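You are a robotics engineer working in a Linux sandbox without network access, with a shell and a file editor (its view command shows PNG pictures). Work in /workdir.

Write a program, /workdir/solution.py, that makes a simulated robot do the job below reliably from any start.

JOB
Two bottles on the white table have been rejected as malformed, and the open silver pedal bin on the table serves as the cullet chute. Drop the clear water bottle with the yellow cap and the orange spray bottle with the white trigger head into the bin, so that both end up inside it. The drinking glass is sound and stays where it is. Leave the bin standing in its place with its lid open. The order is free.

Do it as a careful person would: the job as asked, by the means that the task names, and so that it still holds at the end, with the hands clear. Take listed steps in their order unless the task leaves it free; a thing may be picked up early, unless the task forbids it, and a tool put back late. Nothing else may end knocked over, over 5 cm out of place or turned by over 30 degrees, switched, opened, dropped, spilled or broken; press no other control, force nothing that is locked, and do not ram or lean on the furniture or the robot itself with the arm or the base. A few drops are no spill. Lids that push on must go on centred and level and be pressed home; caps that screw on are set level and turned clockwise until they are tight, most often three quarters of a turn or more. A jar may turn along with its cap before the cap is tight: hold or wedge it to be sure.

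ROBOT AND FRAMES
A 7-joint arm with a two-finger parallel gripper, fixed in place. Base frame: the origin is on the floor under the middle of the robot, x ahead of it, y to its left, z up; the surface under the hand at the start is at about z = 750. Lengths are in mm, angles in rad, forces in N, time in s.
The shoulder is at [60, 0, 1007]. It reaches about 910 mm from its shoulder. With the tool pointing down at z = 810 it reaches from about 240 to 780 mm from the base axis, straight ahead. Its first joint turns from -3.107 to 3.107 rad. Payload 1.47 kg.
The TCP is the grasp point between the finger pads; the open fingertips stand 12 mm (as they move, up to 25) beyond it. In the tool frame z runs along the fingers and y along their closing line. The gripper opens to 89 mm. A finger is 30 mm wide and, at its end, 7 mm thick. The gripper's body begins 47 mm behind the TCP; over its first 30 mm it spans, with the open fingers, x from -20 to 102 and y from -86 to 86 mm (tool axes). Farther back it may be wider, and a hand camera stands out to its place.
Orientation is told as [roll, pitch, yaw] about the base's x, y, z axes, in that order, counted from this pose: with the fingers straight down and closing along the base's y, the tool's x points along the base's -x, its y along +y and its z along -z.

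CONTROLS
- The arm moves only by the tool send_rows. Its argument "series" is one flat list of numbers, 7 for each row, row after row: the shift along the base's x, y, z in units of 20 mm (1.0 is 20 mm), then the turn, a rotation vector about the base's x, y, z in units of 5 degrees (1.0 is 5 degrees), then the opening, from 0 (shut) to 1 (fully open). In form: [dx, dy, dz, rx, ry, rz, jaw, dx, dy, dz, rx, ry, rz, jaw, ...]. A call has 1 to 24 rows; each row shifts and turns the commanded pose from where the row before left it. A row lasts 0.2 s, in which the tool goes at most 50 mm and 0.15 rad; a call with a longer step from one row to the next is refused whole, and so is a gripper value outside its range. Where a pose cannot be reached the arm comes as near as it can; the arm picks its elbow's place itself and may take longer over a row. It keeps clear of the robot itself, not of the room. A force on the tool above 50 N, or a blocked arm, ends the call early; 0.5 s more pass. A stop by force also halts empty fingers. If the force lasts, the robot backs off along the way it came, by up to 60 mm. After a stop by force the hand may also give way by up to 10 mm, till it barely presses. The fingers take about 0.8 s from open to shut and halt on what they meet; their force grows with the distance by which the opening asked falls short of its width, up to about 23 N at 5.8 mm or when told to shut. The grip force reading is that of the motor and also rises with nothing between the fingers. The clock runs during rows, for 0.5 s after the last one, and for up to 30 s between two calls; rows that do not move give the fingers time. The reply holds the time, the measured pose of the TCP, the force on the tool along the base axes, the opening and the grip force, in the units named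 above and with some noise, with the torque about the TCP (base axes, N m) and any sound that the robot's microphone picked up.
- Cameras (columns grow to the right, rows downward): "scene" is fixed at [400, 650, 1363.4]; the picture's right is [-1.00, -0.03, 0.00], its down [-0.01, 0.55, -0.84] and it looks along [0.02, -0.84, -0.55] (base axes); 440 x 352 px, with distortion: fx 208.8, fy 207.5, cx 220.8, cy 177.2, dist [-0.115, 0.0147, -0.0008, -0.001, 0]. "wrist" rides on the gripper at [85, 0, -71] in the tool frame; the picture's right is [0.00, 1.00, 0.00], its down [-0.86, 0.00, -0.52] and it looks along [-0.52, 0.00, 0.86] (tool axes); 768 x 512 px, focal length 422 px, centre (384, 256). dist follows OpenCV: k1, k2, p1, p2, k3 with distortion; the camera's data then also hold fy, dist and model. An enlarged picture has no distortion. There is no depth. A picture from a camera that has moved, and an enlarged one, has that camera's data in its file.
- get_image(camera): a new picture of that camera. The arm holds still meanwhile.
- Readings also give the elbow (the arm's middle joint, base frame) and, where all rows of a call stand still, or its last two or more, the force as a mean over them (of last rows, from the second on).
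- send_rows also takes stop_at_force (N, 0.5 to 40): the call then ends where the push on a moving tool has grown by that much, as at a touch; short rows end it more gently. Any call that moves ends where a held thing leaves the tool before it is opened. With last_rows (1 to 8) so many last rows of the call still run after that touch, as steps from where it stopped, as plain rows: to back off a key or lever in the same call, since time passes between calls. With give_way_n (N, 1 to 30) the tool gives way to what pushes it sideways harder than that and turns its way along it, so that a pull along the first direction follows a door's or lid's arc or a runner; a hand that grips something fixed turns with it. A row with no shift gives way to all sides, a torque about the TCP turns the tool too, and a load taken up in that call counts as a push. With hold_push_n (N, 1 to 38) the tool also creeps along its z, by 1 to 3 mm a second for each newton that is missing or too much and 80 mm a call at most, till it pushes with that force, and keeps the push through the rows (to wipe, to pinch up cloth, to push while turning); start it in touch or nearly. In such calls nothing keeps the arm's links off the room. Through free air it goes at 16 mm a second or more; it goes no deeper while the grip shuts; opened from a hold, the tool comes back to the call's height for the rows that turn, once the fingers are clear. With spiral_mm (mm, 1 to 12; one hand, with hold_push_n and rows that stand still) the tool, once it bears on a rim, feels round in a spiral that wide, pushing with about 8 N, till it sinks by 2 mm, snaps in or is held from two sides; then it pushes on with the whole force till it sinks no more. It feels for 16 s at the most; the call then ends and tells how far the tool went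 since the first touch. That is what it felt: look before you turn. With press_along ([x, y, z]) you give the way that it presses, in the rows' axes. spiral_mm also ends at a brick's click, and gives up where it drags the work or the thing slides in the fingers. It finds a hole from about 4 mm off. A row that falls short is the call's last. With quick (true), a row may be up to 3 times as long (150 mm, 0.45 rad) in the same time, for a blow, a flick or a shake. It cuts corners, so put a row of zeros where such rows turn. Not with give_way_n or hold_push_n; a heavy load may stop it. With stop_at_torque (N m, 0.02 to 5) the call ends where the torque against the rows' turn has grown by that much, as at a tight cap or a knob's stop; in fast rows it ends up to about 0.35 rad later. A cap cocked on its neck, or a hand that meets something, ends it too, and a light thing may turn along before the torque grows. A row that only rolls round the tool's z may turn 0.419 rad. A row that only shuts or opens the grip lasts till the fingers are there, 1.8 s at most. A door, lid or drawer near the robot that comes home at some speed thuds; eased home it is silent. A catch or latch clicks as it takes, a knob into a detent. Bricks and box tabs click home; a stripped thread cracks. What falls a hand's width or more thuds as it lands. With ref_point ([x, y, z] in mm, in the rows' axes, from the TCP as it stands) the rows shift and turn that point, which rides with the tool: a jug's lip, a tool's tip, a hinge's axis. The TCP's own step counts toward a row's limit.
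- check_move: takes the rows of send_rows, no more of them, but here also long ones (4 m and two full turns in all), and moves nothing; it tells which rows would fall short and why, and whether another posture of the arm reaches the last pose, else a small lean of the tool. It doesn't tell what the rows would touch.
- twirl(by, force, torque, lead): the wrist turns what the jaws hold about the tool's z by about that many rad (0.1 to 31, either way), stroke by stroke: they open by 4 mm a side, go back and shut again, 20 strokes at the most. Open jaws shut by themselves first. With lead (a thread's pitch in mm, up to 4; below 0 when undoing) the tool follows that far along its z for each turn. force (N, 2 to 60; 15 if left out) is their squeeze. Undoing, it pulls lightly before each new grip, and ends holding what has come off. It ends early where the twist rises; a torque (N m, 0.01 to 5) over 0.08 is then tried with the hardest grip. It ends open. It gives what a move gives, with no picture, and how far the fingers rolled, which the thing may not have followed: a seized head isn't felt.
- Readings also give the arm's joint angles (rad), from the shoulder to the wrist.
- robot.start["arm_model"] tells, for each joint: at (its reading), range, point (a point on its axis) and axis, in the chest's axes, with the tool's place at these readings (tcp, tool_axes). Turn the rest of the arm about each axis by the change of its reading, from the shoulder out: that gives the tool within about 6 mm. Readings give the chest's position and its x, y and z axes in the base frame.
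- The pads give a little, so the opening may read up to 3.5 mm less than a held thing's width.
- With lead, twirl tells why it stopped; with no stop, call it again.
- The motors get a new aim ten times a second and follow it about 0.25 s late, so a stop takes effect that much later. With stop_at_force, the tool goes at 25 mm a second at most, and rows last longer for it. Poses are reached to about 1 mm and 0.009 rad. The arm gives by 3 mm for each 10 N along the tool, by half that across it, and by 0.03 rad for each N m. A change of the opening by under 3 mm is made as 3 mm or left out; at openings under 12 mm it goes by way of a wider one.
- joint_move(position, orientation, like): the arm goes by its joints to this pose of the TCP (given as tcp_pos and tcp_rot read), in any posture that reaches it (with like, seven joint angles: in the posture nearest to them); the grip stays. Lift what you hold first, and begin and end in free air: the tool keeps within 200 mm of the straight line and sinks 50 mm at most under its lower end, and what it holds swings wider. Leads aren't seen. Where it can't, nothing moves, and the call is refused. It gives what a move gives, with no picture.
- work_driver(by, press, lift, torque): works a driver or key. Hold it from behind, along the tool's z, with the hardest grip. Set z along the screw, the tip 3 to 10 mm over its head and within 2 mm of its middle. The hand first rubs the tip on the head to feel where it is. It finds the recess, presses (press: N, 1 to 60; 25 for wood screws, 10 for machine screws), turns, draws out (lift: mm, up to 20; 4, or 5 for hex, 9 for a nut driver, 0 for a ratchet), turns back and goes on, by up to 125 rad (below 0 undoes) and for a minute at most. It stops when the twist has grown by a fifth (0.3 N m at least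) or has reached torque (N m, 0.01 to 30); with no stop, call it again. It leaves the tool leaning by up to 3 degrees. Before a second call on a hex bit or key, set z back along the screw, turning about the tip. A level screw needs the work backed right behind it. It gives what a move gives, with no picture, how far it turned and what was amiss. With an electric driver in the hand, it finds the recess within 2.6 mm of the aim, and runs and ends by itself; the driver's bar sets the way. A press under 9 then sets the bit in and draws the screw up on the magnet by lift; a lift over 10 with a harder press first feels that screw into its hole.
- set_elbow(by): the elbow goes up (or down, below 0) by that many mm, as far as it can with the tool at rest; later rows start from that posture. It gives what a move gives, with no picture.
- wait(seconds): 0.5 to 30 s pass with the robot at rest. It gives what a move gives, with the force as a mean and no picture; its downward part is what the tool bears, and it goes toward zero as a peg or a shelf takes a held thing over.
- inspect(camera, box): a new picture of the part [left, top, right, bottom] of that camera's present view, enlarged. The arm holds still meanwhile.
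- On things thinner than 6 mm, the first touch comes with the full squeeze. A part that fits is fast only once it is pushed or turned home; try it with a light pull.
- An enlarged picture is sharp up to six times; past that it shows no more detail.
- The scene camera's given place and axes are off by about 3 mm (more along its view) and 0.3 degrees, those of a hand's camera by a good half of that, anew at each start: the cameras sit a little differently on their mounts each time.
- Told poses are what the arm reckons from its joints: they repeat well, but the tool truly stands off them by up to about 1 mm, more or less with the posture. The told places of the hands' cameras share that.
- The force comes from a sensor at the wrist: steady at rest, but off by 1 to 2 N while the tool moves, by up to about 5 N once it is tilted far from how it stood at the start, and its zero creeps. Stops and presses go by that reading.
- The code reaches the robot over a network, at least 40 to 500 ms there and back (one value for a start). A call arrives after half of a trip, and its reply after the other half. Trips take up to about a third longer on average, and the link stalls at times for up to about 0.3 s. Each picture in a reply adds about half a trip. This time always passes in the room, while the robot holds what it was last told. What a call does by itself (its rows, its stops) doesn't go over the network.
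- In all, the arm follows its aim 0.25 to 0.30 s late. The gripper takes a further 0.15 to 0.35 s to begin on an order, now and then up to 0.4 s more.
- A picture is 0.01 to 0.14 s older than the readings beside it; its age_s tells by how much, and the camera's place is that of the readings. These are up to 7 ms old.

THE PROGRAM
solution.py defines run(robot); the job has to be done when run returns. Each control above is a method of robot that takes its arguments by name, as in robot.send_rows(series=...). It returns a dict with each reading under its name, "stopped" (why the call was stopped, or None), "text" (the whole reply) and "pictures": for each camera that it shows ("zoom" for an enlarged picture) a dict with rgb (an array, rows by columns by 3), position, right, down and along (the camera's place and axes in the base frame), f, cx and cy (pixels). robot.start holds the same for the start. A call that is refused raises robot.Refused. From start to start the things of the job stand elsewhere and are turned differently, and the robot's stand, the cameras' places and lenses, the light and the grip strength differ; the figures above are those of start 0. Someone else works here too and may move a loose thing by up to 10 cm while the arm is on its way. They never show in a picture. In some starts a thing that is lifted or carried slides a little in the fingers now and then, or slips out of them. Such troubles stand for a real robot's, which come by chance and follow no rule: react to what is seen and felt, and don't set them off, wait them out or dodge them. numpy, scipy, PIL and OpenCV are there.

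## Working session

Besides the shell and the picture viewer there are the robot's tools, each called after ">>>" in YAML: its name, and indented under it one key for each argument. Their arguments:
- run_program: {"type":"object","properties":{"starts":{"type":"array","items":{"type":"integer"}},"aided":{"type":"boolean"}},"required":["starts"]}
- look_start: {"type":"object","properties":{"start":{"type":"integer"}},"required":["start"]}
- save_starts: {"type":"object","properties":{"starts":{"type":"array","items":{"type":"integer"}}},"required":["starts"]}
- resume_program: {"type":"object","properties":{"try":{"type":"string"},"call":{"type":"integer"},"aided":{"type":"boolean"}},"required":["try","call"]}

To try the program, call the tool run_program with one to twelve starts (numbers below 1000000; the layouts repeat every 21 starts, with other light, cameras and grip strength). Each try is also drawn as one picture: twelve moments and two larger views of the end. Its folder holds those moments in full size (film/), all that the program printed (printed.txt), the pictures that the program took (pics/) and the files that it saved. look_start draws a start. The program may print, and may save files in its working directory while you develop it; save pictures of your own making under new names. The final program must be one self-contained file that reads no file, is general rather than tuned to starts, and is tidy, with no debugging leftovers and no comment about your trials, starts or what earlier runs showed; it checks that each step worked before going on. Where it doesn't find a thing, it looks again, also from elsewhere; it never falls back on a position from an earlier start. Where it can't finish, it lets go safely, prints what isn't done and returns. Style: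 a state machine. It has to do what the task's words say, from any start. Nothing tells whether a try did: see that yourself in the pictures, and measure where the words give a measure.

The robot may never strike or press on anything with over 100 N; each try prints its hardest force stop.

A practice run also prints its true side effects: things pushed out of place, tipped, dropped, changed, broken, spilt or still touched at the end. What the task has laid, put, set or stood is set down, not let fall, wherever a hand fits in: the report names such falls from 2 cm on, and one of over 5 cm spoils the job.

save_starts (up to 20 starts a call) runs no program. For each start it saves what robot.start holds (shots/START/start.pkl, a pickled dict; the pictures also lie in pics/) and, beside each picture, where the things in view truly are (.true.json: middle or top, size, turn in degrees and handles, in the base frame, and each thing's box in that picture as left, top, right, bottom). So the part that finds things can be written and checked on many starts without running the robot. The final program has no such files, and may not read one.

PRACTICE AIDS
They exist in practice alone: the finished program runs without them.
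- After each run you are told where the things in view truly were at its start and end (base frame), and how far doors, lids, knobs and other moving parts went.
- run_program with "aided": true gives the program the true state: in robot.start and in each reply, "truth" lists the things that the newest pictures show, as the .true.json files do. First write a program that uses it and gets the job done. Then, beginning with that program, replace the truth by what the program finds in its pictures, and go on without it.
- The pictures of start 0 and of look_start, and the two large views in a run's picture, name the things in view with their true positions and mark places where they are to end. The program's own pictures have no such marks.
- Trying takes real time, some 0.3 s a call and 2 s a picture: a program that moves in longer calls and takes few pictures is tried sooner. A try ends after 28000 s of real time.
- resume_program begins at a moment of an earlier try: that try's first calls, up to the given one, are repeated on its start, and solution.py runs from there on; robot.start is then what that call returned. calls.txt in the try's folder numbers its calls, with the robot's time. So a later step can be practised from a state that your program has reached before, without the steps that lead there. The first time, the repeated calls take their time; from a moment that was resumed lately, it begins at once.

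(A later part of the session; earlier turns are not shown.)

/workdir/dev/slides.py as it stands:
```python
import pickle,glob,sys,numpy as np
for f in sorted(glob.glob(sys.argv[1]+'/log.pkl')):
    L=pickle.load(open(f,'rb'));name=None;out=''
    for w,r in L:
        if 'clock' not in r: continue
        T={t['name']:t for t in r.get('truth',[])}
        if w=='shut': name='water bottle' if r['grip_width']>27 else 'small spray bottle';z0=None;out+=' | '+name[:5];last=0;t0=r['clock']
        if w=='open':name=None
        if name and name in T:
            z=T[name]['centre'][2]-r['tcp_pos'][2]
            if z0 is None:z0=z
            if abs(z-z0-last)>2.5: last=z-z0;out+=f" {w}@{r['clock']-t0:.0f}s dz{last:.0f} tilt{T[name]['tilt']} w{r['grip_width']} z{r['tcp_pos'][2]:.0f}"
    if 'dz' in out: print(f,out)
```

>>> run_program:
  starts: [12,13,14,15,16,17,18,20,23,25,29,40]
  aided: true

```text
start 12: the program ran to its end; ended at 107 s after 65 calls; force stops 0; side effects: none; picture: runs/008_start12/film.png
truly, at the start (base frame, mm): water bottle middle [476.0, 82.0, 856.0], turned 25.0 degrees; pedal bin middle [489.0, -215.0, 922.0], turned -79.0 degrees; small spray bottle middle [429.0, 452.0, 862.0], turned 164.0 degrees; lid middle [476.0, 82.0, 960.0], turned 25.0 degrees
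truly, at the end (base frame, mm): water bottle middle [440.0, -177.0, 880.0], turned 25.0 degrees; pedal bin middle [489.0, -215.0, 922.0], turned -79.0 degrees; small spray bottle middle [523.0, -242.0, 886.0], turned 133.0 degrees; pedal bin lid middle [634.0, -186.0, 1224.0], turned to 94.0 degrees (shut 0.0, open 94.0); lid middle [440.0, -177.0, 984.0], turned 25.0 degrees; pedal middle [342.0, -245.0, 789.0], turned to -0.0 degrees (shut 0.0, open 6.0)
truly, parts that move: pedal bin lid turns from 0 (shut) to 94 (open) degrees: 94 at the start, 94 to 94 on the way, 94 at the end; small spray bottle trigger turns from 0 (shut) to 20 (open) degrees: -0 at the start, -0 to -0 on the way, -0 at the end; pedal turns from 0 (shut) to 6 (open) degrees: -0 at the start, -0 to -0 on the way, -0 at the end

start 13: the program ran to its end; ended at 105 s after 64 calls; force stops 0; side effects: none; picture: runs/008_start13/film.png
truly, at the start (base frame, mm): water bottle middle [557.0, 553.0, 856.0], turned 172.0 degrees; pedal bin middle [541.0, 28.0, 922.0], turned -40.0 degrees; small spray bottle middle [442.0, 539.0, 862.0], turned 135.0 degrees; pedal bin lid middle [636.0, 141.0, 1224.0], turned to 94.0 degrees (shut 0.0, open 94.0)
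truly, at the end (base frame, mm): water bottle middle [519.0, 105.0, 883.0], turned 119.0 degrees; pedal bin middle [541.0, 28.0, 922.0], turned -40.0 degrees; small spray bottle middle [535.0, 32.0, 879.0], turned 20.0 degrees; pedal bin lid middle [636.0, 141.0, 1224.0], turned to 94.0 degrees (shut 0.0, open 94.0); lid middle [514.0, 120.0, 985.0], turned 119.0 degrees; small spray bottle trigger middle [491.0, 58.0, 934.0], turned to -0.0 degrees (shut 0.0, open 20.0)
truly, parts that move: pedal bin lid turns from 0 (shut) to 94 (open) degrees: 94 at the start, 94 to 94 on the way, 94 at the end; small spray bottle trigger turns from 0 (shut) to 20 (open) degrees: -0 at the start, -0 to -0 on the way, -0 at the end; left notepad cover turns from 0 (shut) to 182 (open) degrees: -0 at the start, -0 to -0 on the way, -0 at the end; pedal turns from 0 (shut) to 6 (open) degrees: -0 at the start, -0 to -0 on the way, -0 at the end

start 14: the program ran to its end; ended at 97 s after 63 calls; force stops 0; side effects: none; picture: runs/008_start14/film.png
truly, at the start (base frame, mm): water bottle middle [432.0, 253.0, 856.0], turned 80.0 degrees; pedal bin middle [546.0, -26.0, 922.0], turned -64.0 degrees; small spray bottle middle [539.0, 387.0, 862.0], turned 36.0 degrees; pedal bin lid middle [679.0, 38.0, 1224.0], turned to 94.0 degrees (shut 0.0, open 94.0)
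truly, at the end (base frame, mm): water bottle middle [496.0, -31.0, 874.0], turned 94.0 degrees; pedal bin middle [546.0, -26.0, 922.0], turned -64.0 degrees; small spray bottle middle [549.0, -82.0, 888.0], turned 22.0 degrees; pedal bin lid middle [679.0, 38.0, 1224.0], turned to 94.0 degrees (shut 0.0, open 94.0); lid middle [472.0, -91.0, 954.0], turned 94.0 degrees; small spray bottle trigger middle [545.0, -115.0, 954.0], turned to -0.0 degrees (shut 0.0, open 20.0); pedal middle [411.0, -91.0, 789.0], turned to -0.0 degrees (shut 0.0, open 6.0)
truly, parts that move: pedal bin lid turns from 0 (shut) to 94 (open) degrees: 94 at the start, 94 to 94 on the way, 94 at the end; small spray bottle trigger turns from 0 (shut) to 20 (open) degrees: -0 at the start, -0 to -0 on the way, -0 at the end; left notepad cover turns from 0 (shut) to 182 (open) degrees: -0 at the start, -0 to -0 on the way, -0 at the end; pedal turns from 0 (shut) to 6 (open) degrees: -0 at the start, -0 to -0 on the way, -0 at the end

start 15: the program ran to its end; ended at 117 s after 76 calls; force stops 0; side effects: none; picture: runs/008_start15/film.png
truly, at the start (base frame, mm): water bottle middle [515.0, 271.0, 856.0], turned 94.0 degrees; pedal bin middle [571.0, 1.0, 922.0], turned 70.0 degrees; small spray bottle middle [561.0, 482.0, 862.0], turned 154.0 degrees; pedal bin lid middle [432.0, 51.0, 1224.0], turned to 94.0 degrees (shut 0.0, open 94.0)
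truly, at the end (base frame, mm): water bottle middle [552.0, 2.0, 805.0], turned 176.0 degrees; pedal bin middle [572.0, 1.0, 922.0], turned 70.0 degrees; small spray bottle middle [578.0, 4.0, 850.0], turned -93.0 degrees; pedal bin lid middle [432.0, 51.0, 1224.0], turned to 94.0 degrees (shut 0.0, open 94.0); small spray bottle trigger middle [521.0, 39.0, 883.0], turned to -0.0 degrees (shut 0.0, open 20.0); lid middle [559.0, 105.0, 804.0], turned 176.0 degrees; pedal middle [713.0, -50.0, 789.0], turned to -0.0 degrees (shut 0.0, open 6.0)
truly, parts that move: pedal bin lid turns from 0 (shut) to 94 (open) degrees: 94 at the start, 94 to 94 on the way, 94 at the end; small spray bottle trigger turns from 0 (shut) to 20 (open) degrees: -0 at the start, -0 to -0 on the way, -0 at the end; pedal turns from 0 (shut) to 6 (open) degrees: -0 at the start, -0 to -0 on the way, -0 at the end; left notepad cover turns from 0 (shut) to 182 (open) degrees: -0 at the start, -0 to -0 on the way, -0 at the end
HEARD retreat thud

start 16: the program ran to its end; ended at 141 s after 83 calls; force stops 0; side effects: none; picture: runs/008_start16/film.png
truly, at the start (base frame, mm): water bottle middle [439.0, -7.0, 856.0], turned 86.0 degrees; pedal bin middle [420.0, -277.0, 922.0], turned 11.0 degrees; small spray bottle middle [365.0, 265.0, 862.0], turned 168.0 degrees; pedal bin lid middle [392.0, -132.0, 1224.0], turned to 94.0 degrees (shut 0.0, open 94.0); lid middle [439.0, -7.0, 960.0], turned 86.0 degrees
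truly, at the end (base frame, mm): water bottle middle [482.0, -276.0, 880.0], turned -179.0 degrees; pedal bin middle [420.0, -277.0, 922.0], turned 11.0 degrees; small spray bottle middle [387.0, -318.0, 886.0], turned 16.0 degrees; pedal bin lid middle [392.0, -132.0, 1224.0], turned to 94.0 degrees (shut 0.0, open 94.0); lid middle [482.0, -276.0, 984.0], turned -179.0 degrees; pedal middle [448.0, -424.0, 789.0], turned to -0.0 degrees (shut 0.0, open 6.0)
truly, parts that move: pedal bin lid turns from 0 (shut) to 94 (open) degrees: 94 at the start, 94 to 94 on the way, 94 at the end; pedal turns from 0 (shut) to 6 (open) degrees: -0 at the start, -0 to -0 on the way, -0 at the end; left notepad cover turns from 0 (shut) to 182 (open) degrees: -0 at the start, -0 to -0 on the way, -0 at the end

start 17: the program ran to its end; ended at 91 s after 62 calls; force stops 0; side effects: none; picture: runs/008_start17/film.png
truly, at the start (base frame, mm): water bottle middle [500.0, 184.0, 856.0], turned 84.0 degrees; pedal bin middle [524.0, -31.0, 922.0], turned 169.0 degrees; small spray bottle middle [671.0, 421.0, 862.0], turned -170.0 degrees; pedal bin lid middle [496.0, -176.0, 1224.0], turned to 94.0 degrees (shut 0.0, open 94.0); lid middle [500.0, 184.0, 960.0], turned 84.0 degrees
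truly, at the end (base frame, mm): water bottle middle [473.0, 1.0, 880.0], turned 86.0 degrees; pedal bin middle [524.0, -31.0, 922.0], turned 169.0 degrees; small spray bottle middle [817.0, 460.0, 795.0], turned -125.0 degrees; pedal bin lid middle [496.0, -176.0, 1224.0], turned to 94.0 degrees (shut 0.0, open 94.0); lid middle [473.0, 1.0, 984.0], turned 86.0 degrees; pedal middle [552.0, 116.0, 789.0], turned to -0.0 degrees (shut 0.0, open 6.0)
truly, parts that move: pedal bin lid turns from 0 (shut) to 94 (open) degrees: 94 at the start, 94 to 94 on the way, 94 at the end; pedal turns from 0 (shut) to 6 (open) degrees: -0 at the start, -0 to -0 on the way, -0 at the end; left notepad cover turns from 0 (shut) to 182 (open) degrees: -0 at the start, -0 to -0 on the way, -0 at the end
STOP lift stopped in row 6: the held thing left the tool; the commanded pose is now the measured one [660.1, 419.5, 1083.2] [0.0, 0.1, -0.6]
LOST lift 1.7999999999999972 [660.1, 419.5, 1083.2]
[('water bottle', [500.0, 184.0, 856.0], 0), ('pedal bin', [524.0, -31.0, 922.0], 0), ('small spray bottle', [817.0, 460.0, 795.0], 83), ('pedal bin lid', [496.0, -176.0, 1224.0], None), ('lid', [500.0, 184.0, 960.0], 0), ('tumbler', [700.0, 538.0, 796.0], 0), ('pedal', [552.0, 116.0, 789.0], None), ('left notepad cover', [971.0, 475.0, 755.0], None), ('yellow notepad', [970.0, 476.0, 752.0], 0)]

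start 18: the program ran to its end; ended at 114 s after 68 calls; force stops 0; side effects: none; picture: runs/008_start18/film.png
truly, at the start (base frame, mm): water bottle middle [242.0, 390.0, 856.0], turned -98.0 degrees; pedal bin middle [625.0, 30.0, 922.0], turned 120.0 degrees; small spray bottle middle [412.0, 251.0, 862.0], turned 123.0 degrees; pedal bin lid middle [497.0, -45.0, 1224.0], turned to 94.0 degrees (shut 0.0, open 94.0)
truly, at the end (base frame, mm): water bottle middle [635.0, 30.0, 806.0], turned 175.0 degrees; pedal bin middle [625.0, 30.0, 922.0], turned 120.0 degrees; small spray bottle middle [542.0, 38.0, 886.0], turned 68.0 degrees; pedal bin lid middle [497.0, -44.0, 1224.0], turned to 94.0 degrees (shut 0.0, open 94.0); small spray bottle trigger middle [530.0, 10.0, 954.0], turned to -0.0 degrees (shut 0.0, open 20.0); lid middle [625.0, -73.0, 806.0], turned 175.0 degrees; pedal middle [755.0, 105.0, 789.0], turned to -0.0 degrees (shut 0.0, open 6.0)
truly, parts that move: pedal bin lid turns from 0 (shut) to 94 (open) degrees: 94 at the start, 94 to 94 on the way, 94 at the end; small spray bottle trigger turns from 0 (shut) to 20 (open) degrees: -0 at the start, -0 to -0 on the way, -0 at the end; pedal turns from 0 (shut) to 6 (open) degrees: -0 at the start, -0 to -0 on the way, -0 at the end
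HEARD retreat thud

start 20: the program ran to its end; ended at 142 s after 79 calls; force stops 0; side effects: none; picture: runs/008_start20/film.png
truly, at the start (base frame, mm): water bottle middle [468.0, 451.0, 856.0], turned -140.0 degrees; pedal bin middle [554.0, 135.0, 922.0], turned 27.0 degrees; small spray bottle middle [349.0, 472.0, 862.0], turned 161.0 degrees; pedal bin lid middle [486.0, 267.0, 1224.0], turned to 94.0 degrees (shut 0.0, open 94.0)
truly, at the end (base frame, mm): water bottle middle [602.0, 180.0, 880.0], turned -101.0 degrees; pedal bin middle [554.0, 135.0, 922.0], turned 27.0 degrees; small spray bottle middle [537.0, 69.0, 886.0], turned 162.0 degrees; pedal bin lid middle [486.0, 267.0, 1224.0], turned to 94.0 degrees (shut 0.0, open 94.0); lid middle [602.0, 180.0, 984.0], turned -101.0 degrees; pedal middle [623.0, 2.0, 789.0], turned to -0.0 degrees (shut 0.0, open 6.0)
truly, parts that move: pedal bin lid turns from 0 (shut) to 94 (open) degrees: 94 at the start, 94 to 94 on the way, 94 at the end; small spray bottle trigger turns from 0 (shut) to 20 (open) degrees: -0 at the start, -0 to -0 on the way, -0 at the end; pedal turns from 0 (shut) to 6 (open) degrees: -0 at the start, -0 to -0 on the way, -0 at the end

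start 23: the program ran to its end; ended at 111 s after 68 calls; force stops 0; side effects: none; picture: runs/008_start23/film.png
truly, at the start (base frame, mm): water bottle middle [496.0, 454.0, 856.0], turned 135.0 degrees; pedal bin middle [532.0, 19.0, 922.0], turned 86.0 degrees; small spray bottle middle [455.0, 636.0, 862.0], turned -129.0 degrees; pedal bin lid middle [384.0, 30.0, 1224.0], turned to 94.0 degrees (shut 0.0, open 94.0)
truly, at the end (base frame, mm): water bottle middle [553.0, 77.0, 880.0], turned 107.0 degrees; pedal bin middle [532.0, 19.0, 922.0], turned 86.0 degrees; small spray bottle middle [573.0, -29.0, 886.0], turned -110.0 degrees; pedal bin lid middle [385.0, 30.0, 1224.0], turned to 94.0 degrees (shut 0.0, open 94.0); lid middle [553.0, 77.0, 984.0], turned 107.0 degrees
truly, parts that move: pedal bin lid turns from 0 (shut) to 94 (open) degrees: 94 at the start, 94 to 94 on the way, 94 at the end; small spray bottle trigger turns from 0 (shut) to 20 (open) degrees: -0 at the start, -0 to -0 on the way, -0 at the end

start 25: the program ran to its end; ended at 113 s after 61 calls; force stops 0; side effects: none; picture: runs/008_start25/film.png
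truly, at the start (base frame, mm): water bottle middle [779.0, 53.0, 856.0], turned -125.0 degrees; pedal bin middle [470.0, -414.0, 922.0], turned -128.0 degrees; small spray bottle middle [866.0, 157.0, 862.0], turned -177.0 degrees
truly, at the end (base frame, mm): water bottle middle [418.0, -377.0, 880.0], turned 175.0 degrees; pedal bin middle [470.0, -414.0, 922.0], turned -128.0 degrees; small spray bottle middle [539.0, -439.0, 886.0], turned 62.0 degrees; pedal bin lid middle [588.0, -504.0, 1224.0], turned to 94.0 degrees (shut 0.0, open 94.0); lid middle [418.0, -377.0, 984.0], turned 175.0 degrees; small spray bottle trigger middle [525.0, -466.0, 954.0], turned to -0.0 degrees (shut 0.0, open 20.0); pedal middle [352.0, -322.0, 789.0], turned to -0.0 degrees (shut 0.0, open 6.0)
truly, parts that move: pedal bin lid turns from 0 (shut) to 94 (open) degrees: 94 at the start, 94 to 94 on the way, 94 at the end; small spray bottle trigger turns from 0 (shut) to 20 (open) degrees: -0 at the start, -0 to -0 on the way, -0 at the end; pedal turns from 0 (shut) to 6 (open) degrees: -0 at the start, -0 to -0 on the way, -0 at the end

start 29: the program ran to its end; ended at 153 s after 92 calls; force stops 0; side effects: none; picture: runs/008_start29/film.png
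truly, at the start (base frame, mm): water bottle middle [469.0, 324.0, 856.0], turned 41.0 degrees; pedal bin middle [476.0, -152.0, 922.0], turned -89.0 degrees; small spray bottle middle [536.0, 609.0, 862.0], turned 130.0 degrees; lid middle [469.0, 324.0, 960.0], turned 41.0 degrees
truly, at the end (base frame, mm): water bottle middle [412.0, -151.0, 880.0], turned -5.0 degrees; pedal bin middle [476.0, -152.0, 922.0], turned -89.0 degrees; small spray bottle middle [636.0, 534.0, 828.0], turned 96.0 degrees; pedal bin lid middle [624.0, -149.0, 1224.0], turned to 94.0 degrees (shut 0.0, open 94.0)
truly, parts that move: pedal bin lid turns from 0 (shut) to 94 (open) degrees: 94 at the start, 94 to 94 on the way, 94 at the end; pedal turns from 0 (shut) to 6 (open) degrees: -0 at the start, -0 to -0 on the way, -0 at the end; small spray bottle trigger turns from 0 (shut) to 20 (open) degrees: -0 at the start, -0 to -0 on the way, -0 at the end
STOP lift stopped in row 7: the held thing left the tool; the commanded pose is now the measured one [533.2, 605.4, 1073.8] [0.5, -0.1, 0.4]
LOST lift 2.0 [533.2, 605.4, 1073.8]
[('water bottle', [412.0, -151.0, 880.0], 0), ('pedal bin', [476.0, -152.0, 922.0], 0), ('small spray bottle', [535.0, 609.0, 862.0], 0), ('lid', [412.0, -151.0, 984.0], 0), ('pedal bin lid', [624.0, -149.0, 1224.0], None), ('tumbler', [700.0, 550.0, 796.0], 0), ('pedal', [326.0, -155.0, 789.0], None), ('small spray bottle trigger', [555.0, 586.0, 930.0], None)]
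STOP carry the held thing left the tool; the commanded pose is now the measured one [501.2, 537.5, 1237.0] [0.9, -0.6, 0.5]
HEARD carry thud
LOST carry 6.699999999999989 [501.2, 537.5, 1237.0]
[('water bottle', [412.0, -151.0, 880.0], 0), ('pedal bin', [476.0, -152.0, 922.0], 0), ('small spray bottle', [636.0, 534.0, 828.0], 58), ('lid', [412.0, -151.0, 984.0], 0), ('pedal bin lid', [624.0, -149.0, 1224.0], None), ('tumbler', [700.0, 550.0, 796.0], 0), ('pedal', [326.0, -155.0, 789.0], None), ('small spray bottle trigger', [555.0, 586.0, 930.0], None)]

start 40: the program ran to its end; ended at 140 s after 83 calls; force stops 0; side effects: none; picture: runs/008_start40/film.png
truly, at the start (base frame, mm): water bottle middle [548.0, -409.0, 856.0], turned -102.0 degrees; pedal bin middle [322.0, -600.0, 922.0], turned -17.0 degrees; small spray bottle middle [663.0, -190.0, 862.0], turned 2.0 degrees; pedal bin lid middle [367.0, -458.0, 1224.0], turned to 94.0 degrees (shut 0.0, open 94.0)
truly, at the end (base frame, mm): water bottle middle [261.0, -603.0, 880.0], turned -93.0 degrees; pedal bin middle [323.0, -600.0, 922.0], turned -17.0 degrees; small spray bottle middle [378.0, -608.0, 886.0], turned -14.0 degrees; pedal bin lid middle [367.0, -459.0, 1224.0], turned to 94.0 degrees (shut 0.0, open 94.0); lid middle [261.0, -603.0, 984.0], turned -93.0 degrees; pedal middle [278.0, -743.0, 789.0], turned to -0.0 degrees (shut 0.0, open 6.0)
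truly, parts that move: pedal bin lid turns from 0 (shut) to 94 (open) degrees: 94 at the start, 94 to 94 on the way, 94 at the end; small spray bottle trigger turns from 0 (shut) to 20 (open) degrees: -0 at the start, -0 to -0 on the way, -0 at the end; left notepad cover turns from 0 (shut) to 182 (open) degrees: -0 at the start, -0 to -0 on the way, -0 at the end; pedal turns from 0 (shut) to 6 (open) degrees: -0 at the start, -0 to -0 on the way, -0 at the end
```

```bash
cd /workdir; python3 dev/slides.py 'runs/00[678]_*'
```

```text
runs/006_start19/log.pkl  | water | small rows@2s dz-6 tilt0 w24.1 z1092 jm@7s dz-325 tilt91 w0.0 z1200
runs/007_start6/log.pkl  | water | small jm@10s dz-7 tilt1 w24.0 z1405
runs/008_start16/log.pkl  | small jm@12s dz-5 tilt2 w23.9 z1356 jm@16s dz-12 tilt2 w23.9 z1433 | water
runs/008_start17/log.pkl  | small rows@2s dz-188 tilt83 w0.0 z1083 | water
runs/008_start29/log.pkl  | water | small rows@2s dz-114 tilt2 w0.0 z1074 | small jm@7s dz-310 tilt58 w0.0 z1237
```

```bash
cd /workdir && ls . dev runs | head -100 && cat dev/p1.py
```

```text
.:
dev
pics
runs
shots
solution.py
start0

dev:
a.png
aided.py
b.png
cam.py
k0.py
k1.py
kin.py
m_scene.png
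m_wrist.png
mm.py
mont.py
p1.py
r1.py
r2.py
r3.py
r4.py
slides.py
t1.py
tab.py
truth.py

runs:
003_start2
004_start0
005_start0
006_start0
006_start19
006_start2
006_start8
007_start10
007_start11
007_start3
007_start4
007_start5
007_start6
007_start7
007_start9
008_start12
008_start13
008_start14
008_start15
008_start16
008_start17
008_start18
008_start20
008_start23
008_start25
008_start29
008_start40
"""Drops the water bottle and the spray bottle into the open pedal bin.

The things are found by fitting their shapes to the pictures. The arm's ways are
planned with a model made of balls, round the bin and its upright lid. A state
machine (class Job, at the end) does the steps and checks each of them.
Lengths are in mm and angles in rad.
"""
from dataclasses import dataclass, field, replace

import cv2
import numpy as np
from scipy.optimize import minimize
from scipy.sparse import coo_matrix
from scipy.sparse.csgraph import dijkstra
from scipy.spatial import cKDTree
from scipy.spatial.transform import Rotation

# ------------------------------------------------------------------ geometry

UP = np.array([0.0, 0.0, 1.0])
TOOL_DOWN = np.diag([-1.0, 1.0, -1.0])
TABLE_Z = 750.0


def heading(angle):
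    angle = np.asarray(angle, float)
    return np.stack([np.cos(angle), np.sin(angle), np.zeros_like(angle)], -1)


def about_z(angle):
    c, s = np.cos(angle), np.sin(angle)
    return np.array([[c, -s, 0.0], [s, c, 0.0], [0.0, 0.0, 1.0]])


def tool_axes(azimuth, lean):
    """The hand's camera is on the azimuth's side, and the fingers lean that way."""
    c, s = np.cos(lean), np.sin(lean)
    return about_z(azimuth) @ np.array([[c, 0.0, s], [0.0, -1.0, 0.0], [s, 0.0, -c]])


def full_turn(count):
    return np.linspace(0, 2 * np.pi, count, endpoint=False)


def length(vectors):
    return np.linalg.norm(vectors, axis=-1)


def outside(*excess):
    """Signed distance to a box, from how far a point is beyond each pair of faces."""
    beyond = np.sqrt(sum(np.maximum(e, 0) ** 2 for e in excess))
    return beyond + np.minimum(np.maximum.reduce(excess), 0)


def detour(points, start, end):
    """How far points lie, seen from above, from the straight way between two others."""
    way, offsets = (end - start)[:2], (points - start)[:, :2]
    share = np.clip(offsets @ way / (way @ way + 1), 0, 1)
    return length(offsets - share[:, None] * way)


def moved_balls(balls, origin, axes):
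    return np.column_stack([balls[:, :3] @ axes.T + origin, balls[:, 3]])


# -------------------------------------------------------------------- things

@dataclass(frozen=True, eq=False)
class Kind:
    """A bottle's shape: z runs up from its base and x toward the nozzle, if it has one."""
    name: str
    balls: np.ndarray


WATER = Kind("water bottle", np.array(
    [[0, 0, 24, 36], [0, 0, 55, 34], [0, 0, 85, 34], [0, 0, 115, 34], [0, 0, 145, 33],
     [0, 0, 175, 24], [0, 0, 202, 20]], float))
SPRAY = Kind("spray bottle", np.array(
    [[x, 0, z, 30] for x in (-16, 16) for z in (22, 50, 78)]
    + [[-9, 0, 108, 26], [9, 0, 108, 26], [0, 0, 140, 18], [0, 0, 170, 20], [-20, 0, 198, 26],
       [5, 0, 208, 21], [30, 0, 208, 21], [49, 0, 212, 14], [39, 0, 180, 13], [40, 0, 160, 12]],
    float))


@dataclass(eq=False)
class Bottle:
    kind: Kind
    origin: np.ndarray
    axes: np.ndarray

    @property
    def standing(self):
        return self.axes[2, 2] > 0.9

    @property
    def middle(self):
        return self.at([0, 0, 105])

    @property
    def balls(self):
        return moved_balls(self.kind.balls, self.origin, self.axes)

    def at(self, points):
        return np.asarray(points, float) @ self.axes.T + self.origin

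    def shift_from(self, other):
        return length(self.balls - other.balls).max()


@dataclass(eq=False)
class Bin:
    """The pedal bin: its foot's middle, and the direction in which its hinge lies."""
    foot: np.ndarray
    hinge: float

    INNER, OUTER, HEIGHT, FLOOR = 116.0, 125.0, 345.0, 24.0
    LID_HEIGHT, LID_TILT = 474.0, 0.07

    @property
    def rim_z(self):
        return self.foot[2] + self.HEIGHT

    def distance(self, points, hollow):
        x, y, z = np.moveaxis((points - self.foot) @ about_z(self.hinge), -1, 0)
        radius, side, rise = np.hypot(x, y), np.abs(y), z - self.LID_HEIGHT
        wall = radius - self.OUTER
        if hollow:
            wall = np.maximum(wall, self.INNER - 2 - radius)
        depth = x - self.LID_TILT * rise
        body = outside(wall, z - self.HEIGHT - 2)
        lid = outside(np.abs(depth - 147) - 15, np.hypot(y, rise) - self.OUTER)
        tab = outside(np.abs(depth - 140) - 8, side - 38, np.abs(rise) - 146)
        hinge = outside(np.abs(x - 128) - 18, side - 38, np.abs(z - 340) - 22)
        pedal = outside(np.abs(x + 145) - 28, side - 50, z - 38)
        return np.minimum.reduce([body, lid, tab, hinge, pedal])


GLASS_RADIUS, GLASS_HEIGHT = 39.0, 92.0


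# ----------------------------------------------------------------------- arm

class Arm:
    """Kinematics for many postures at once. Frames 0 to 6 are the links, 7 is the tool."""
    OFFSETS = np.array([[0, 0, 0], [0, 0, 0], [0, -293, 0], [52.5, 0, 0], [77.5, -342.5, 0],
                        [0, 0, 0], [76, 97, 0]], float)
    TWISTS = Rotation.from_euler(
        "x", [[0], [-90], [90], [90], [90], [90], [-90]], degrees=True).as_matrix()
    SIGNS = np.array([1.0, 1, 1, -1, 1, 1, 1])
    ZEROS = np.array([0, 0, 0, np.pi, 0, 0, 0])
    TOOL_LENGTH = 149.8
    FULL_OPENING = 89.0
    # Frame, place in it and radius.
    LINK_BALLS = np.array([
        [1, 0, -60, 75, 54], [1, 0, -120, 70, 54], [1, 0, -160, 10, 56],
        [2, 0, 0, -70, 54], [2, 0, 0, -5, 56], [2, 52, -10, 0, 56],
        [3, 0, 0, 70, 50], [3, 39, -35, 65, 50], [3, 78, -65, 55, 50], [3, 78, -60, 0, 54],
        [3, 78, -110, 0, 50], [3, 78, -160, 0, 48],
        [4, 0, 0, -135, 47], [4, 0, 25, -95, 47], [4, 0, 55, -50, 46], [4, 0, 68, 0, 47],
        [5, 0, 0, 0, 48], [5, 38, 0, 0, 48], [5, 76, 0, 0, 50], [5, 38, 35, 0, 44],
        [5, 76, 45, 0, 43]], float)
    HAND_BALLS = np.array([
        [0, 0, -165, 44], [0, -55, -165, 16], [0, -18, -125, 42], [0, 18, -125, 42],
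        [0, -20, -84, 41], [0, 20, -84, 41], [0, -38, -60, 22], [0, 38, -60, 22],
        [-45, 0, -90, 22], [-45, 0, -108, 22], [55, 0, -110, 14], [72, 0, -97, 12],
        [92, 0, -80, 23]], float)

    def __init__(self, start):
        model = start["arm_model"]
        self.shoulder = np.add(start["chest position"], model["point"][0])
        self.low, self.high = np.array(model["range"], float).T + [[0.12], [-0.12]]
        self.low[[3, 5]] = 0.66, -1.3
        self.high[[3, 5]] = 2.75, 2.55

    def frames(self, postures):
        angles = np.atleast_2d(postures) * self.SIGNS + self.ZEROS
        turns = np.zeros(angles.shape + (3, 3))
        turns[..., 0, 0] = turns[..., 1, 1] = np.cos(angles)
        turns[..., 1, 0] = np.sin(angles)
        turns[..., 0, 1] = -turns[..., 1, 0]
        turns[..., 2, 2] = 1
        axes, place = np.tile(np.eye(3), (len(angles), 1, 1)), self.shoulder
        places, all_axes = [], []
        for joint in range(7):
            place = place + axes @ self.OFFSETS[joint]
            axes = axes @ self.TWISTS[joint] @ turns[:, joint]
            places.append(place)
            all_axes.append(axes)
        places.append(place + self.TOOL_LENGTH * axes[:, :, 2])
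        return np.stack(places, 1), np.stack(all_axes + [axes], 1)

    def tool(self, postures):
        places, axes = self.frames(postures)
        return places[:, 7], axes[:, 7]

    def azimuth(self, points):
        offset = np.asarray(points) - self.shoulder
        return np.arctan2(offset[..., 1], offset[..., 0])

    def jacobian(self, places, axes):
        spin = axes[:, :7, :, 2] * self.SIGNS[:, None]
        shift = np.cross(spin, (places[:, 7:] - places[:, :7]) / 300)
        return np.concatenate([shift, spin], 2).transpose(0, 2, 1)

    def corrected(self, postures, jacobian, error, pull=0.0):
        """One damped step toward no error; the pull acts as far as the task leaves it free."""
        pull = np.broadcast_to(pull, postures.shape)
        back = jacobian.transpose(0, 2, 1)
        rest = error[..., None] - jacobian @ pull[..., None]
        damped = jacobian @ back + 2e-4 * np.eye(error.shape[1])
        step = pull + (back @ np.linalg.solve(damped, rest))[..., 0]
        step *= 0.35 / np.maximum(np.abs(step).max(1, keepdims=True), 0.35)
        return np.clip(postures + step, self.low, self.high)

    def solve(self, points, axes, seeds, rounds=8, settling=0):
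        """Postures near the seeds for these tool poses, and which of them get there."""
        postures = seeds = np.atleast_2d(seeds)
        for done in range(rounds):
            places, frames = self.frames(postures)
            turn = Rotation.from_matrix(axes @ frames[:, 7].transpose(0, 2, 1)).as_rotvec()
            error = np.hstack([(points - places[:, 7]) / 300, turn])
            pull = (seeds - postures) * [0, 0, 0.5, 0, 0.25, 0, 0] * (done < settling)
            postures = self.corrected(postures, self.jacobian(places, frames), error, pull)
        return postures, length(error) < 0.004

    def reach(self, points, axes, swivel=0.0):
        """Postures with the elbow up, or swivelled aside, for these tool poses."""
        seeds = np.tile([0.0, 0.15, 0.0, 1.6, 0.0, 0.0, 0.0], (len(points), 1))
        toward = self.azimuth(points - 250 * axes[:, :, 2])
        seeds[:, 0], seeds[:, 2] = toward + swivel, -swivel
        outward = (axes[:, :, 2] * heading(toward)).sum(1)
        seeds[:, 5] = 1.4 - np.arctan2(outward, -axes[:, 2, 2])
        wanted = np.einsum("nij,ni->nj", self.tool(seeds)[1], axes[:, :, 1])
        seeds[:, 6] = np.arctan2(-wanted[:, 0], wanted[:, 1])
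        return self.solve(points, axes, np.clip(seeds, self.low, self.high), 22, 15)

    def levelled(self, postures, up):
        """The nearest postures in which the tool's direction `up` points upward."""
        for _ in range(8):
            places, frames = self.frames(postures)
            error = np.cross(frames[:, 7] @ up, UP)[:, :2]
            postures = self.corrected(postures, self.jacobian(places, frames)[:, 3:5], error)
        return postures

    def strain(self, postures):
        """How awkward postures are: twisted, near a joint's end or nearly singular."""
        room = np.minimum(postures - self.low, self.high - postures)
        weakest = np.linalg.svd(self.jacobian(*self.frames(postures)), compute_uv=False)[:, -1]
        return (postures ** 2 @ [0, 0, 0.2, 0, 0.15, 0, 0.04]
                + 3 * np.maximum(0.3 - room, 0).sum(1) + 12 * np.maximum(0.2 - weakest, 0))

    def hand_balls(self, opening):
        half, ahead = opening / 2, 13 * (1 - (opening / self.FULL_OPENING) ** 2)
        finger = np.array(
            [[x, half + 5, ahead + z, 12] for x in (-7, 7) for z in (3, -14)]
            + [[0, half + 14, ahead - 34, 19], [0, 44 + 0.74 * half, -38 - half / 2, 15]])
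        return np.vstack([self.HAND_BALLS, finger, finger * [1, -1, 1, 1]])

    def balls(self, postures, tool_balls):
        """Centres and radii of the links' balls, followed by those that ride with the tool."""
        places, axes = self.frames(postures)
        groups = [(link, self.LINK_BALLS[self.LINK_BALLS[:, 0] == link, 1:4])
                  for link in range(1, 6)] + [(7, tool_balls[:, :3])]
        centres = [places[:, link, None] + local @ axes[:, link].transpose(0, 2, 1)
                   for link, local in groups]
        return np.concatenate(centres, 1), np.r_[self.LINK_BALLS[:, 4], tool_balls[:, 3]]


# ------------------------------------------------------------------ planning

NO_BALLS = np.zeros((0, 4))
MARGIN = 14.0       # the least room that a plan leaves to anything
COMFORT = 50.0      # the room that it leaves where it can
STANDOFF = 75.0     # the straight last stretch to a grasp
SWIVELS = (0.0, -0.9, 0.9)


@dataclass(eq=False)
class Hold:
    """How a bottle sits in the shut hand."""
    balls: np.ndarray   # in the tool frame
    width: float
    lean: float         # the tool's lean at which the bottle's axis is vertical
    hanging: bool       # held by its top, so that it has to stay vertical

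    @property
    def up(self):
        return tool_axes(0, self.lean)[2]

    @property
    def release_opening(self):
        return min(self.width + 36, Arm.FULL_OPENING)


@dataclass(eq=False)
class Grasp:
    point: np.ndarray
    axes: np.ndarray
    hold: Hold
    cost: float


@dataclass(eq=False)
class Space:
    """What the arm, with its load, has to keep clear of."""
    arm: Arm
    bin: Bin = None
    things: np.ndarray = field(default_factory=NO_BALLS.copy)
    opening: float = Arm.FULL_OPENING
    hold: Hold = None
    floor: float = TABLE_Z + GLASS_HEIGHT
    into_bin: bool = False

    def clearance(self, postures):
        postures = np.atleast_2d(postures)
        return np.concatenate([self.least_room(postures[i:i + 1500])
                               for i in range(0, max(len(postures), 1), 1500)])

    def least_room(self, postures):
        load = self.hold.balls if self.hold else NO_BALLS
        centres, radii = self.arm.balls(
            postures, np.vstack([self.arm.hand_balls(self.opening), load]))
        x, y, z = np.moveaxis(centres - self.arm.shoulder, -1, 0)
        spread = np.hypot(x, y)
        mast = np.hypot(x + 165, y - 172) - 45
        mast_head = np.sqrt((x + 125) ** 2 + (y - 150) ** 2 + (z - 550) ** 2) - 105
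        if self.bin:
            tall = self.bin.distance(centres, self.into_bin)
        else:
            tall = outside(265 - spread, -x, centres[..., 2] - TABLE_Z - 620)
        room = np.minimum.reduce([mast, mast_head, tall, centres[..., 2] - self.floor])
        for ball in self.things:
            room = np.minimum(room, length(centres - ball[:3]) - ball[3])
        far = np.s_[:, np.argmax(Arm.LINK_BALLS[:, 0] == 5):]
        room[far] = np.minimum(room[far], outside(spread[far] - 135, z[far] - 70))
        for near in range(7):
            room[far] = np.minimum(
                room[far], length(centres[far] - centres[:, near, None]) - radii[near])
        return (room - radii).min(1)


def crowding(clearance):
    return (np.maximum(COMFORT - clearance, 0) / (COMFORT - MARGIN)) ** 2


def make_grasp(bottle, spot, azimuth, lean, width, cost, upright_lean=None):
    point, axes = bottle.at(spot), tool_axes(azimuth, lean)
    hold = Hold(moved_balls(bottle.balls, -point @ axes, axes.T), width,
                lean if upright_lean is None else upright_lean, upright_lean is None)
    return Grasp(point, axes, hold, cost)


def turned_grasp(grasp, bottle, angle, cost):
    """The same grasp from another side of a standing bottle."""
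    turn = about_z(angle)
    return Grasp(bottle.origin + turn @ (grasp.point - bottle.origin), turn @ grasp.axes,
                 grasp.hold, grasp.cost + cost)


def grasps_for(bottle):
    """Standing bottles are taken by cap or head, clear of the trigger; lying ones by the body."""
    grasps = []
    if not bottle.standing:
        to_top = np.arctan2(bottle.axes[1, 2], bottle.axes[0, 2])
        # The spray head is wider than the jaws, so it has to leave them first.
        ends, height, width = (((0, np.pi), 100, 63) if bottle.kind is WATER
                               else ((np.pi,), 70, 82))
        for end in ends:
            for lean in np.radians([-30, -15, 0, 15]):
                grasps.append(make_grasp(bottle, [0, 0, height], to_top + end, lean, width,
                                         abs(lean) + 0.2 * end, np.pi / 2 + lean))
        return grasps
    nozzle = np.arctan2(bottle.axes[1, 0], bottle.axes[0, 0])
    for lean in np.radians([0, 15, 30, 45, 60, 72, 84]):
        cost = 2 * max(lean - 0.9, 0)
        if bottle.kind is WATER:
            grasp = make_grasp(bottle, [0, 0, 207], 0, lean, 31, cost)
            grasps += [turned_grasp(grasp, bottle, angle, 0) for angle in full_turn(24)]
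            continue
        for side, ahead in ((0, -2), (np.pi, np.interp(lean, [0.5, 0.8, 1.3], [0, 11, 20]))):
            grasp = make_grasp(bottle, [ahead, 0, 213], nozzle + side, lean, 24, cost + ahead / 40)
            # Jaws that come askew turn the head into line as they shut.
            grasps += [turned_grasp(grasp, bottle, angle, 5 * abs(angle))
                       for angle in np.radians([0, -15, 15, -30, 30])]
    return grasps


@dataclass(eq=False)
class Pick:
    grasp: Grasp
    hover: np.ndarray
    before: np.ndarray
    lifted: np.ndarray
    cost: float


def plan_picks(space, bottle):
    """The ways to take a bottle. The space holds the other things only."""
    arm = space.arm
    grasps = [grasp for grasp in grasps_for(bottle) for _ in SWIVELS]
    points, axes = np.array([g.point for g in grasps]), np.array([g.axes for g in grasps])
    at, good = arm.reach(points, axes, np.resize(SWIVELS, len(grasps)))
    cost = np.array([g.cost for g in grasps]) + arm.strain(at)
    room = space.clearance(at)

    def follow(postures, start, end):
        nonlocal good, room
        for share in (0.25, 0.5, 0.75, 1.0):
            onward, reached = arm.solve(start + share * (end - start), axes, postures)
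            good = good & reached & (np.abs(onward - postures).max(1) < 0.45)
            room = np.minimum(room, space.clearance(onward))
            postures = onward
        return postures

    standoffs = points - STANDOFF * axes[:, :, 2]
    before = follow(at, points, standoffs)
    inward = -heading(arm.azimuth(points))
    hover = follow(before, standoffs, standoffs + 80 * UP + 25 * inward)
    lifted = follow(at, points, points + (GLASS_HEIGHT + 38) * UP)
    cost += 0.5 * (arm.strain(before) + arm.strain(lifted)) + 2 * crowding(room)
    return [Pick(grasps[i], hover[i], before[i], lifted[i], cost[i])
            for i in np.flatnonzero(good & (room > (MARGIN if bottle.standing else 4)))]


@dataclass(eq=False)
class Drop:
    way: np.ndarray     # postures from over the rim straight down to where the hand opens
    cost: float


def plan_drops(space, hold, contents):
    """The ways to lower a held bottle into the bin: deep, by the wall and beside the contents."""
    arm, pail = space.arm, space.bin
    points, axes, cost = [], [], []
    for azimuth in arm.azimuth(pail.foot) + np.radians(np.arange(-120, 121, 20)):
        frame = tool_axes(azimuth, hold.lean)
        balls = moved_balls(hold.balls, 0, frame)
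        lowest, highest = (balls[:, :3] - balls[:, 3:]).min(0), (balls[:, :3] + balls[:, 3:]).max(0)
        underside = np.r_[(lowest + highest)[:2] / 2, lowest[2]]
        for side in heading(full_turn(10)):
            for offset in (62, 54, 46, 38):
                point = pail.foot + offset * side + (Bin.HEIGHT + 32) * UP - underside
                flat = (balls[:, :3] + point)[:, :2]
                if (length(flat - pail.foot[:2]) + balls[:, 3]).max() < Bin.INNER - 3 - MARGIN:
                    points.append(point)
                    axes.append(frame)
                    cost.append(landing_cost(flat, balls[:, 3], contents) - offset / 60)
                    break
    points, axes, cost = (np.repeat(v, len(SWIVELS), 0) for v in (points, axes, cost))
    postures, good = arm.reach(points, axes, np.resize(SWIVELS, len(points)))
    inside = replace(space, hold=hold, opening=hold.release_opening, into_bin=True,
                     floor=TABLE_Z + Bin.FLOOR - 10, things=np.vstack([space.things, contents]))
    good[good] = inside.clearance(postures[good]) > MARGIN + 4
    points, axes, cost, postures = points[good], axes[good], cost[good], postures[good]
    if not len(points):
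        return []
    bare = replace(inside, hold=None)
    room = bare.clearance(postures)
    levels, costs = [postures], [2 * crowding(room) + arm.strain(postures)]
    going = np.ones(len(points), bool)
    for depth in range(30, 361, 30):
        lower, reached = arm.solve(points - depth * UP, axes, levels[-1])
        going &= reached & (np.abs(lower - levels[-1]).max(1) < 0.4)
        going[going] = inside.clearance(lower[going]) > MARGIN
        room = np.minimum(room, bare.clearance(lower))
        fall = (360 - depth) / 80 + max(90 - depth, 0) / 20
        levels.append(lower)
        costs.append(np.where(going, costs[0] + 2 * crowding(room) + fall, np.inf))
    levels, costs = np.stack(levels, 1), np.stack(costs[1:], 1) + cost[:, None]
    return [Drop(levels[i, :costs[i].argmin() + 2], costs[i].min())
            for i in np.flatnonzero(np.isfinite(costs.min(1)))]


def landing_cost(centres, radii, contents):
    """Grows with the height of what lies under or close beside a falling bottle."""
    if not len(contents):
        return 0.0
    gap = (length(contents[:, None, :2] - centres) - radii).min(1)
    return (np.clip(1 - gap / 70, 0, 1.3) * (contents[:, 2] - TABLE_Z + 60)).max() / 35


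def plan_route(space, start, goal):
    """Postures that lead from start to goal with the joints moving evenly, and their cost."""
    arm, rng = space.arm, np.random.default_rng(0)
    up = space.hold.up if space.hold and space.hold.hanging else None
    need = min(MARGIN + 6, space.clearance([start, goal]).min() - 2)

    def leg_costs(starts, ends):
        spans = length(ends - starts)
        counts = np.ceil(spans / 0.05).astype(int) + 1
        leg = np.repeat(np.arange(len(spans)), counts)
        first = np.cumsum(counts) - counts
        share = (np.arange(len(leg)) - first[leg] + 0.5) / counts[leg]
        postures = starts[leg] + share[:, None] * (ends - starts)[leg]
        room = space.clearance(postures)
        rate = np.where(room > need, 1 + 6 * crowding(room), np.inf)
        if space.hold:
            points, axes = arm.tool(postures)
            rate += detour(points, *arm.tool([start, goal])[0]) / 60
            if up is not None:
                tilt = np.arccos(np.clip(axes[:, 2] @ up, -1, 1))
                rate += np.where(tilt < 0.12, 10 * tilt, np.inf)
        return 0.12 + spans * np.add.reduceat(rate, first) / counts

    def best_through(kept, samples):
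        samples = np.clip(samples, arm.low, arm.high)
        if up is not None:
            samples = arm.levelled(samples, up)
        nodes = np.vstack([start, goal, *kept, samples[space.clearance(samples) > need]])
        near = cKDTree(nodes).query(nodes, min(9, len(nodes)))[1]
        chain = [0, *range(2, 2 + len(kept)), 1]
        pairs = {(min(i, j), max(i, j)) for i, row in enumerate(near) for j in row if i != j}
        pairs |= {(i, j) for i in chain for j in chain if i < j}
        a, b = np.array(sorted(pairs)).T
        costs = leg_costs(nodes[a], nodes[b])
        free = np.isfinite(costs)
        graph = coo_matrix((costs[free], (a[free], b[free])), (len(nodes),) * 2)
        total, onward = dijkstra(graph.tocsr(), False, 1, return_predecessors=True)
        way = [0]
        while onward[way[-1]] >= 0:
            way.append(onward[way[-1]])
        return nodes[way], total[0]

    def scattered(way, count, spread):
        at = rng.random(count) * (len(way) - 1)
        on_way = np.column_stack([np.interp(at, range(len(way)), joint) for joint in way.T])
        return on_way + rng.normal(size=(count, 7)) * spread * rng.random((count, 1))

    way = np.array([start, goal])
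    cost = leg_costs(way[:1], way[1:])[0]
    if cost < 0.4 + 1.3 * length(goal - start):
        return way, cost
    for count, spread in ((120, 0.4), (350, 0.7), (800, 1.0)):
        samples = scattered(np.array([start, goal]), count, spread)
        drawn_in = rng.random((count, 1)) ** 2 * [0, 1, 1, 1, 1, 1, 0]
        way, cost = best_through([], samples + drawn_in * ([0, -0.55, 0, 1.3, 0, 1.5, 0] - samples))
        if np.isfinite(cost):
            break
    else:
        return None, np.inf
    for spread in (0.35, 0.2, 0.1):
        way, cost = best_through(way[1:-1], scattered(way, 70, spread))
    return way, cost


def plan_carry(space, hold, start, drops):
    """The best of the drops that a route leads to: (cost, route, drop), or None."""
    loaded = replace(space, hold=hold, opening=hold.width)
    ranked = sorted(drops, key=lambda drop: drop.cost + 0.5 * length(drop.way[0] - start))
    tried, found = [], []
    for drop in ranked:
        if len(tried) == 4 or len(found) == 2:
            break
        if all(length(drop.way[0] - other) > 0.7 for other in tried):
            tried.append(drop.way[0])
            route, cost = plan_route(loaded, start, drop.way[0])
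            if route is not None:
                found.append((drop.cost + 0.25 * cost, route, drop))
    return min(found, key=lambda plan: plan[0], default=None)


def plan_pick(space, bottle, contents):
    """The best way to take a bottle from which it can also be brought into the bin."""
    picks = plan_picks(space, bottle)
    drops, ranked = {}, []
    for pick in sorted(picks, key=lambda pick: pick.cost):
        hold = pick.grasp.hold
        if hold not in drops:
            drops[hold] = plan_drops(space, hold, contents)
        if drops[hold]:
            onward = min(d.cost + 0.5 * length(d.way[0] - pick.lifted) for d in drops[hold])
            ranked.append(replace(pick, cost=pick.cost + onward))
    tried = []
    for pick in sorted(ranked, key=lambda pick: pick.cost):
        if len(tried) < 5 and all(length(pick.lifted - other) > 0.4 for other in tried):
            tried.append(pick.lifted)
            if plan_carry(space, pick.grasp.hold, pick.lifted, drops[pick.grasp.hold]):
                return pick
    return None
```

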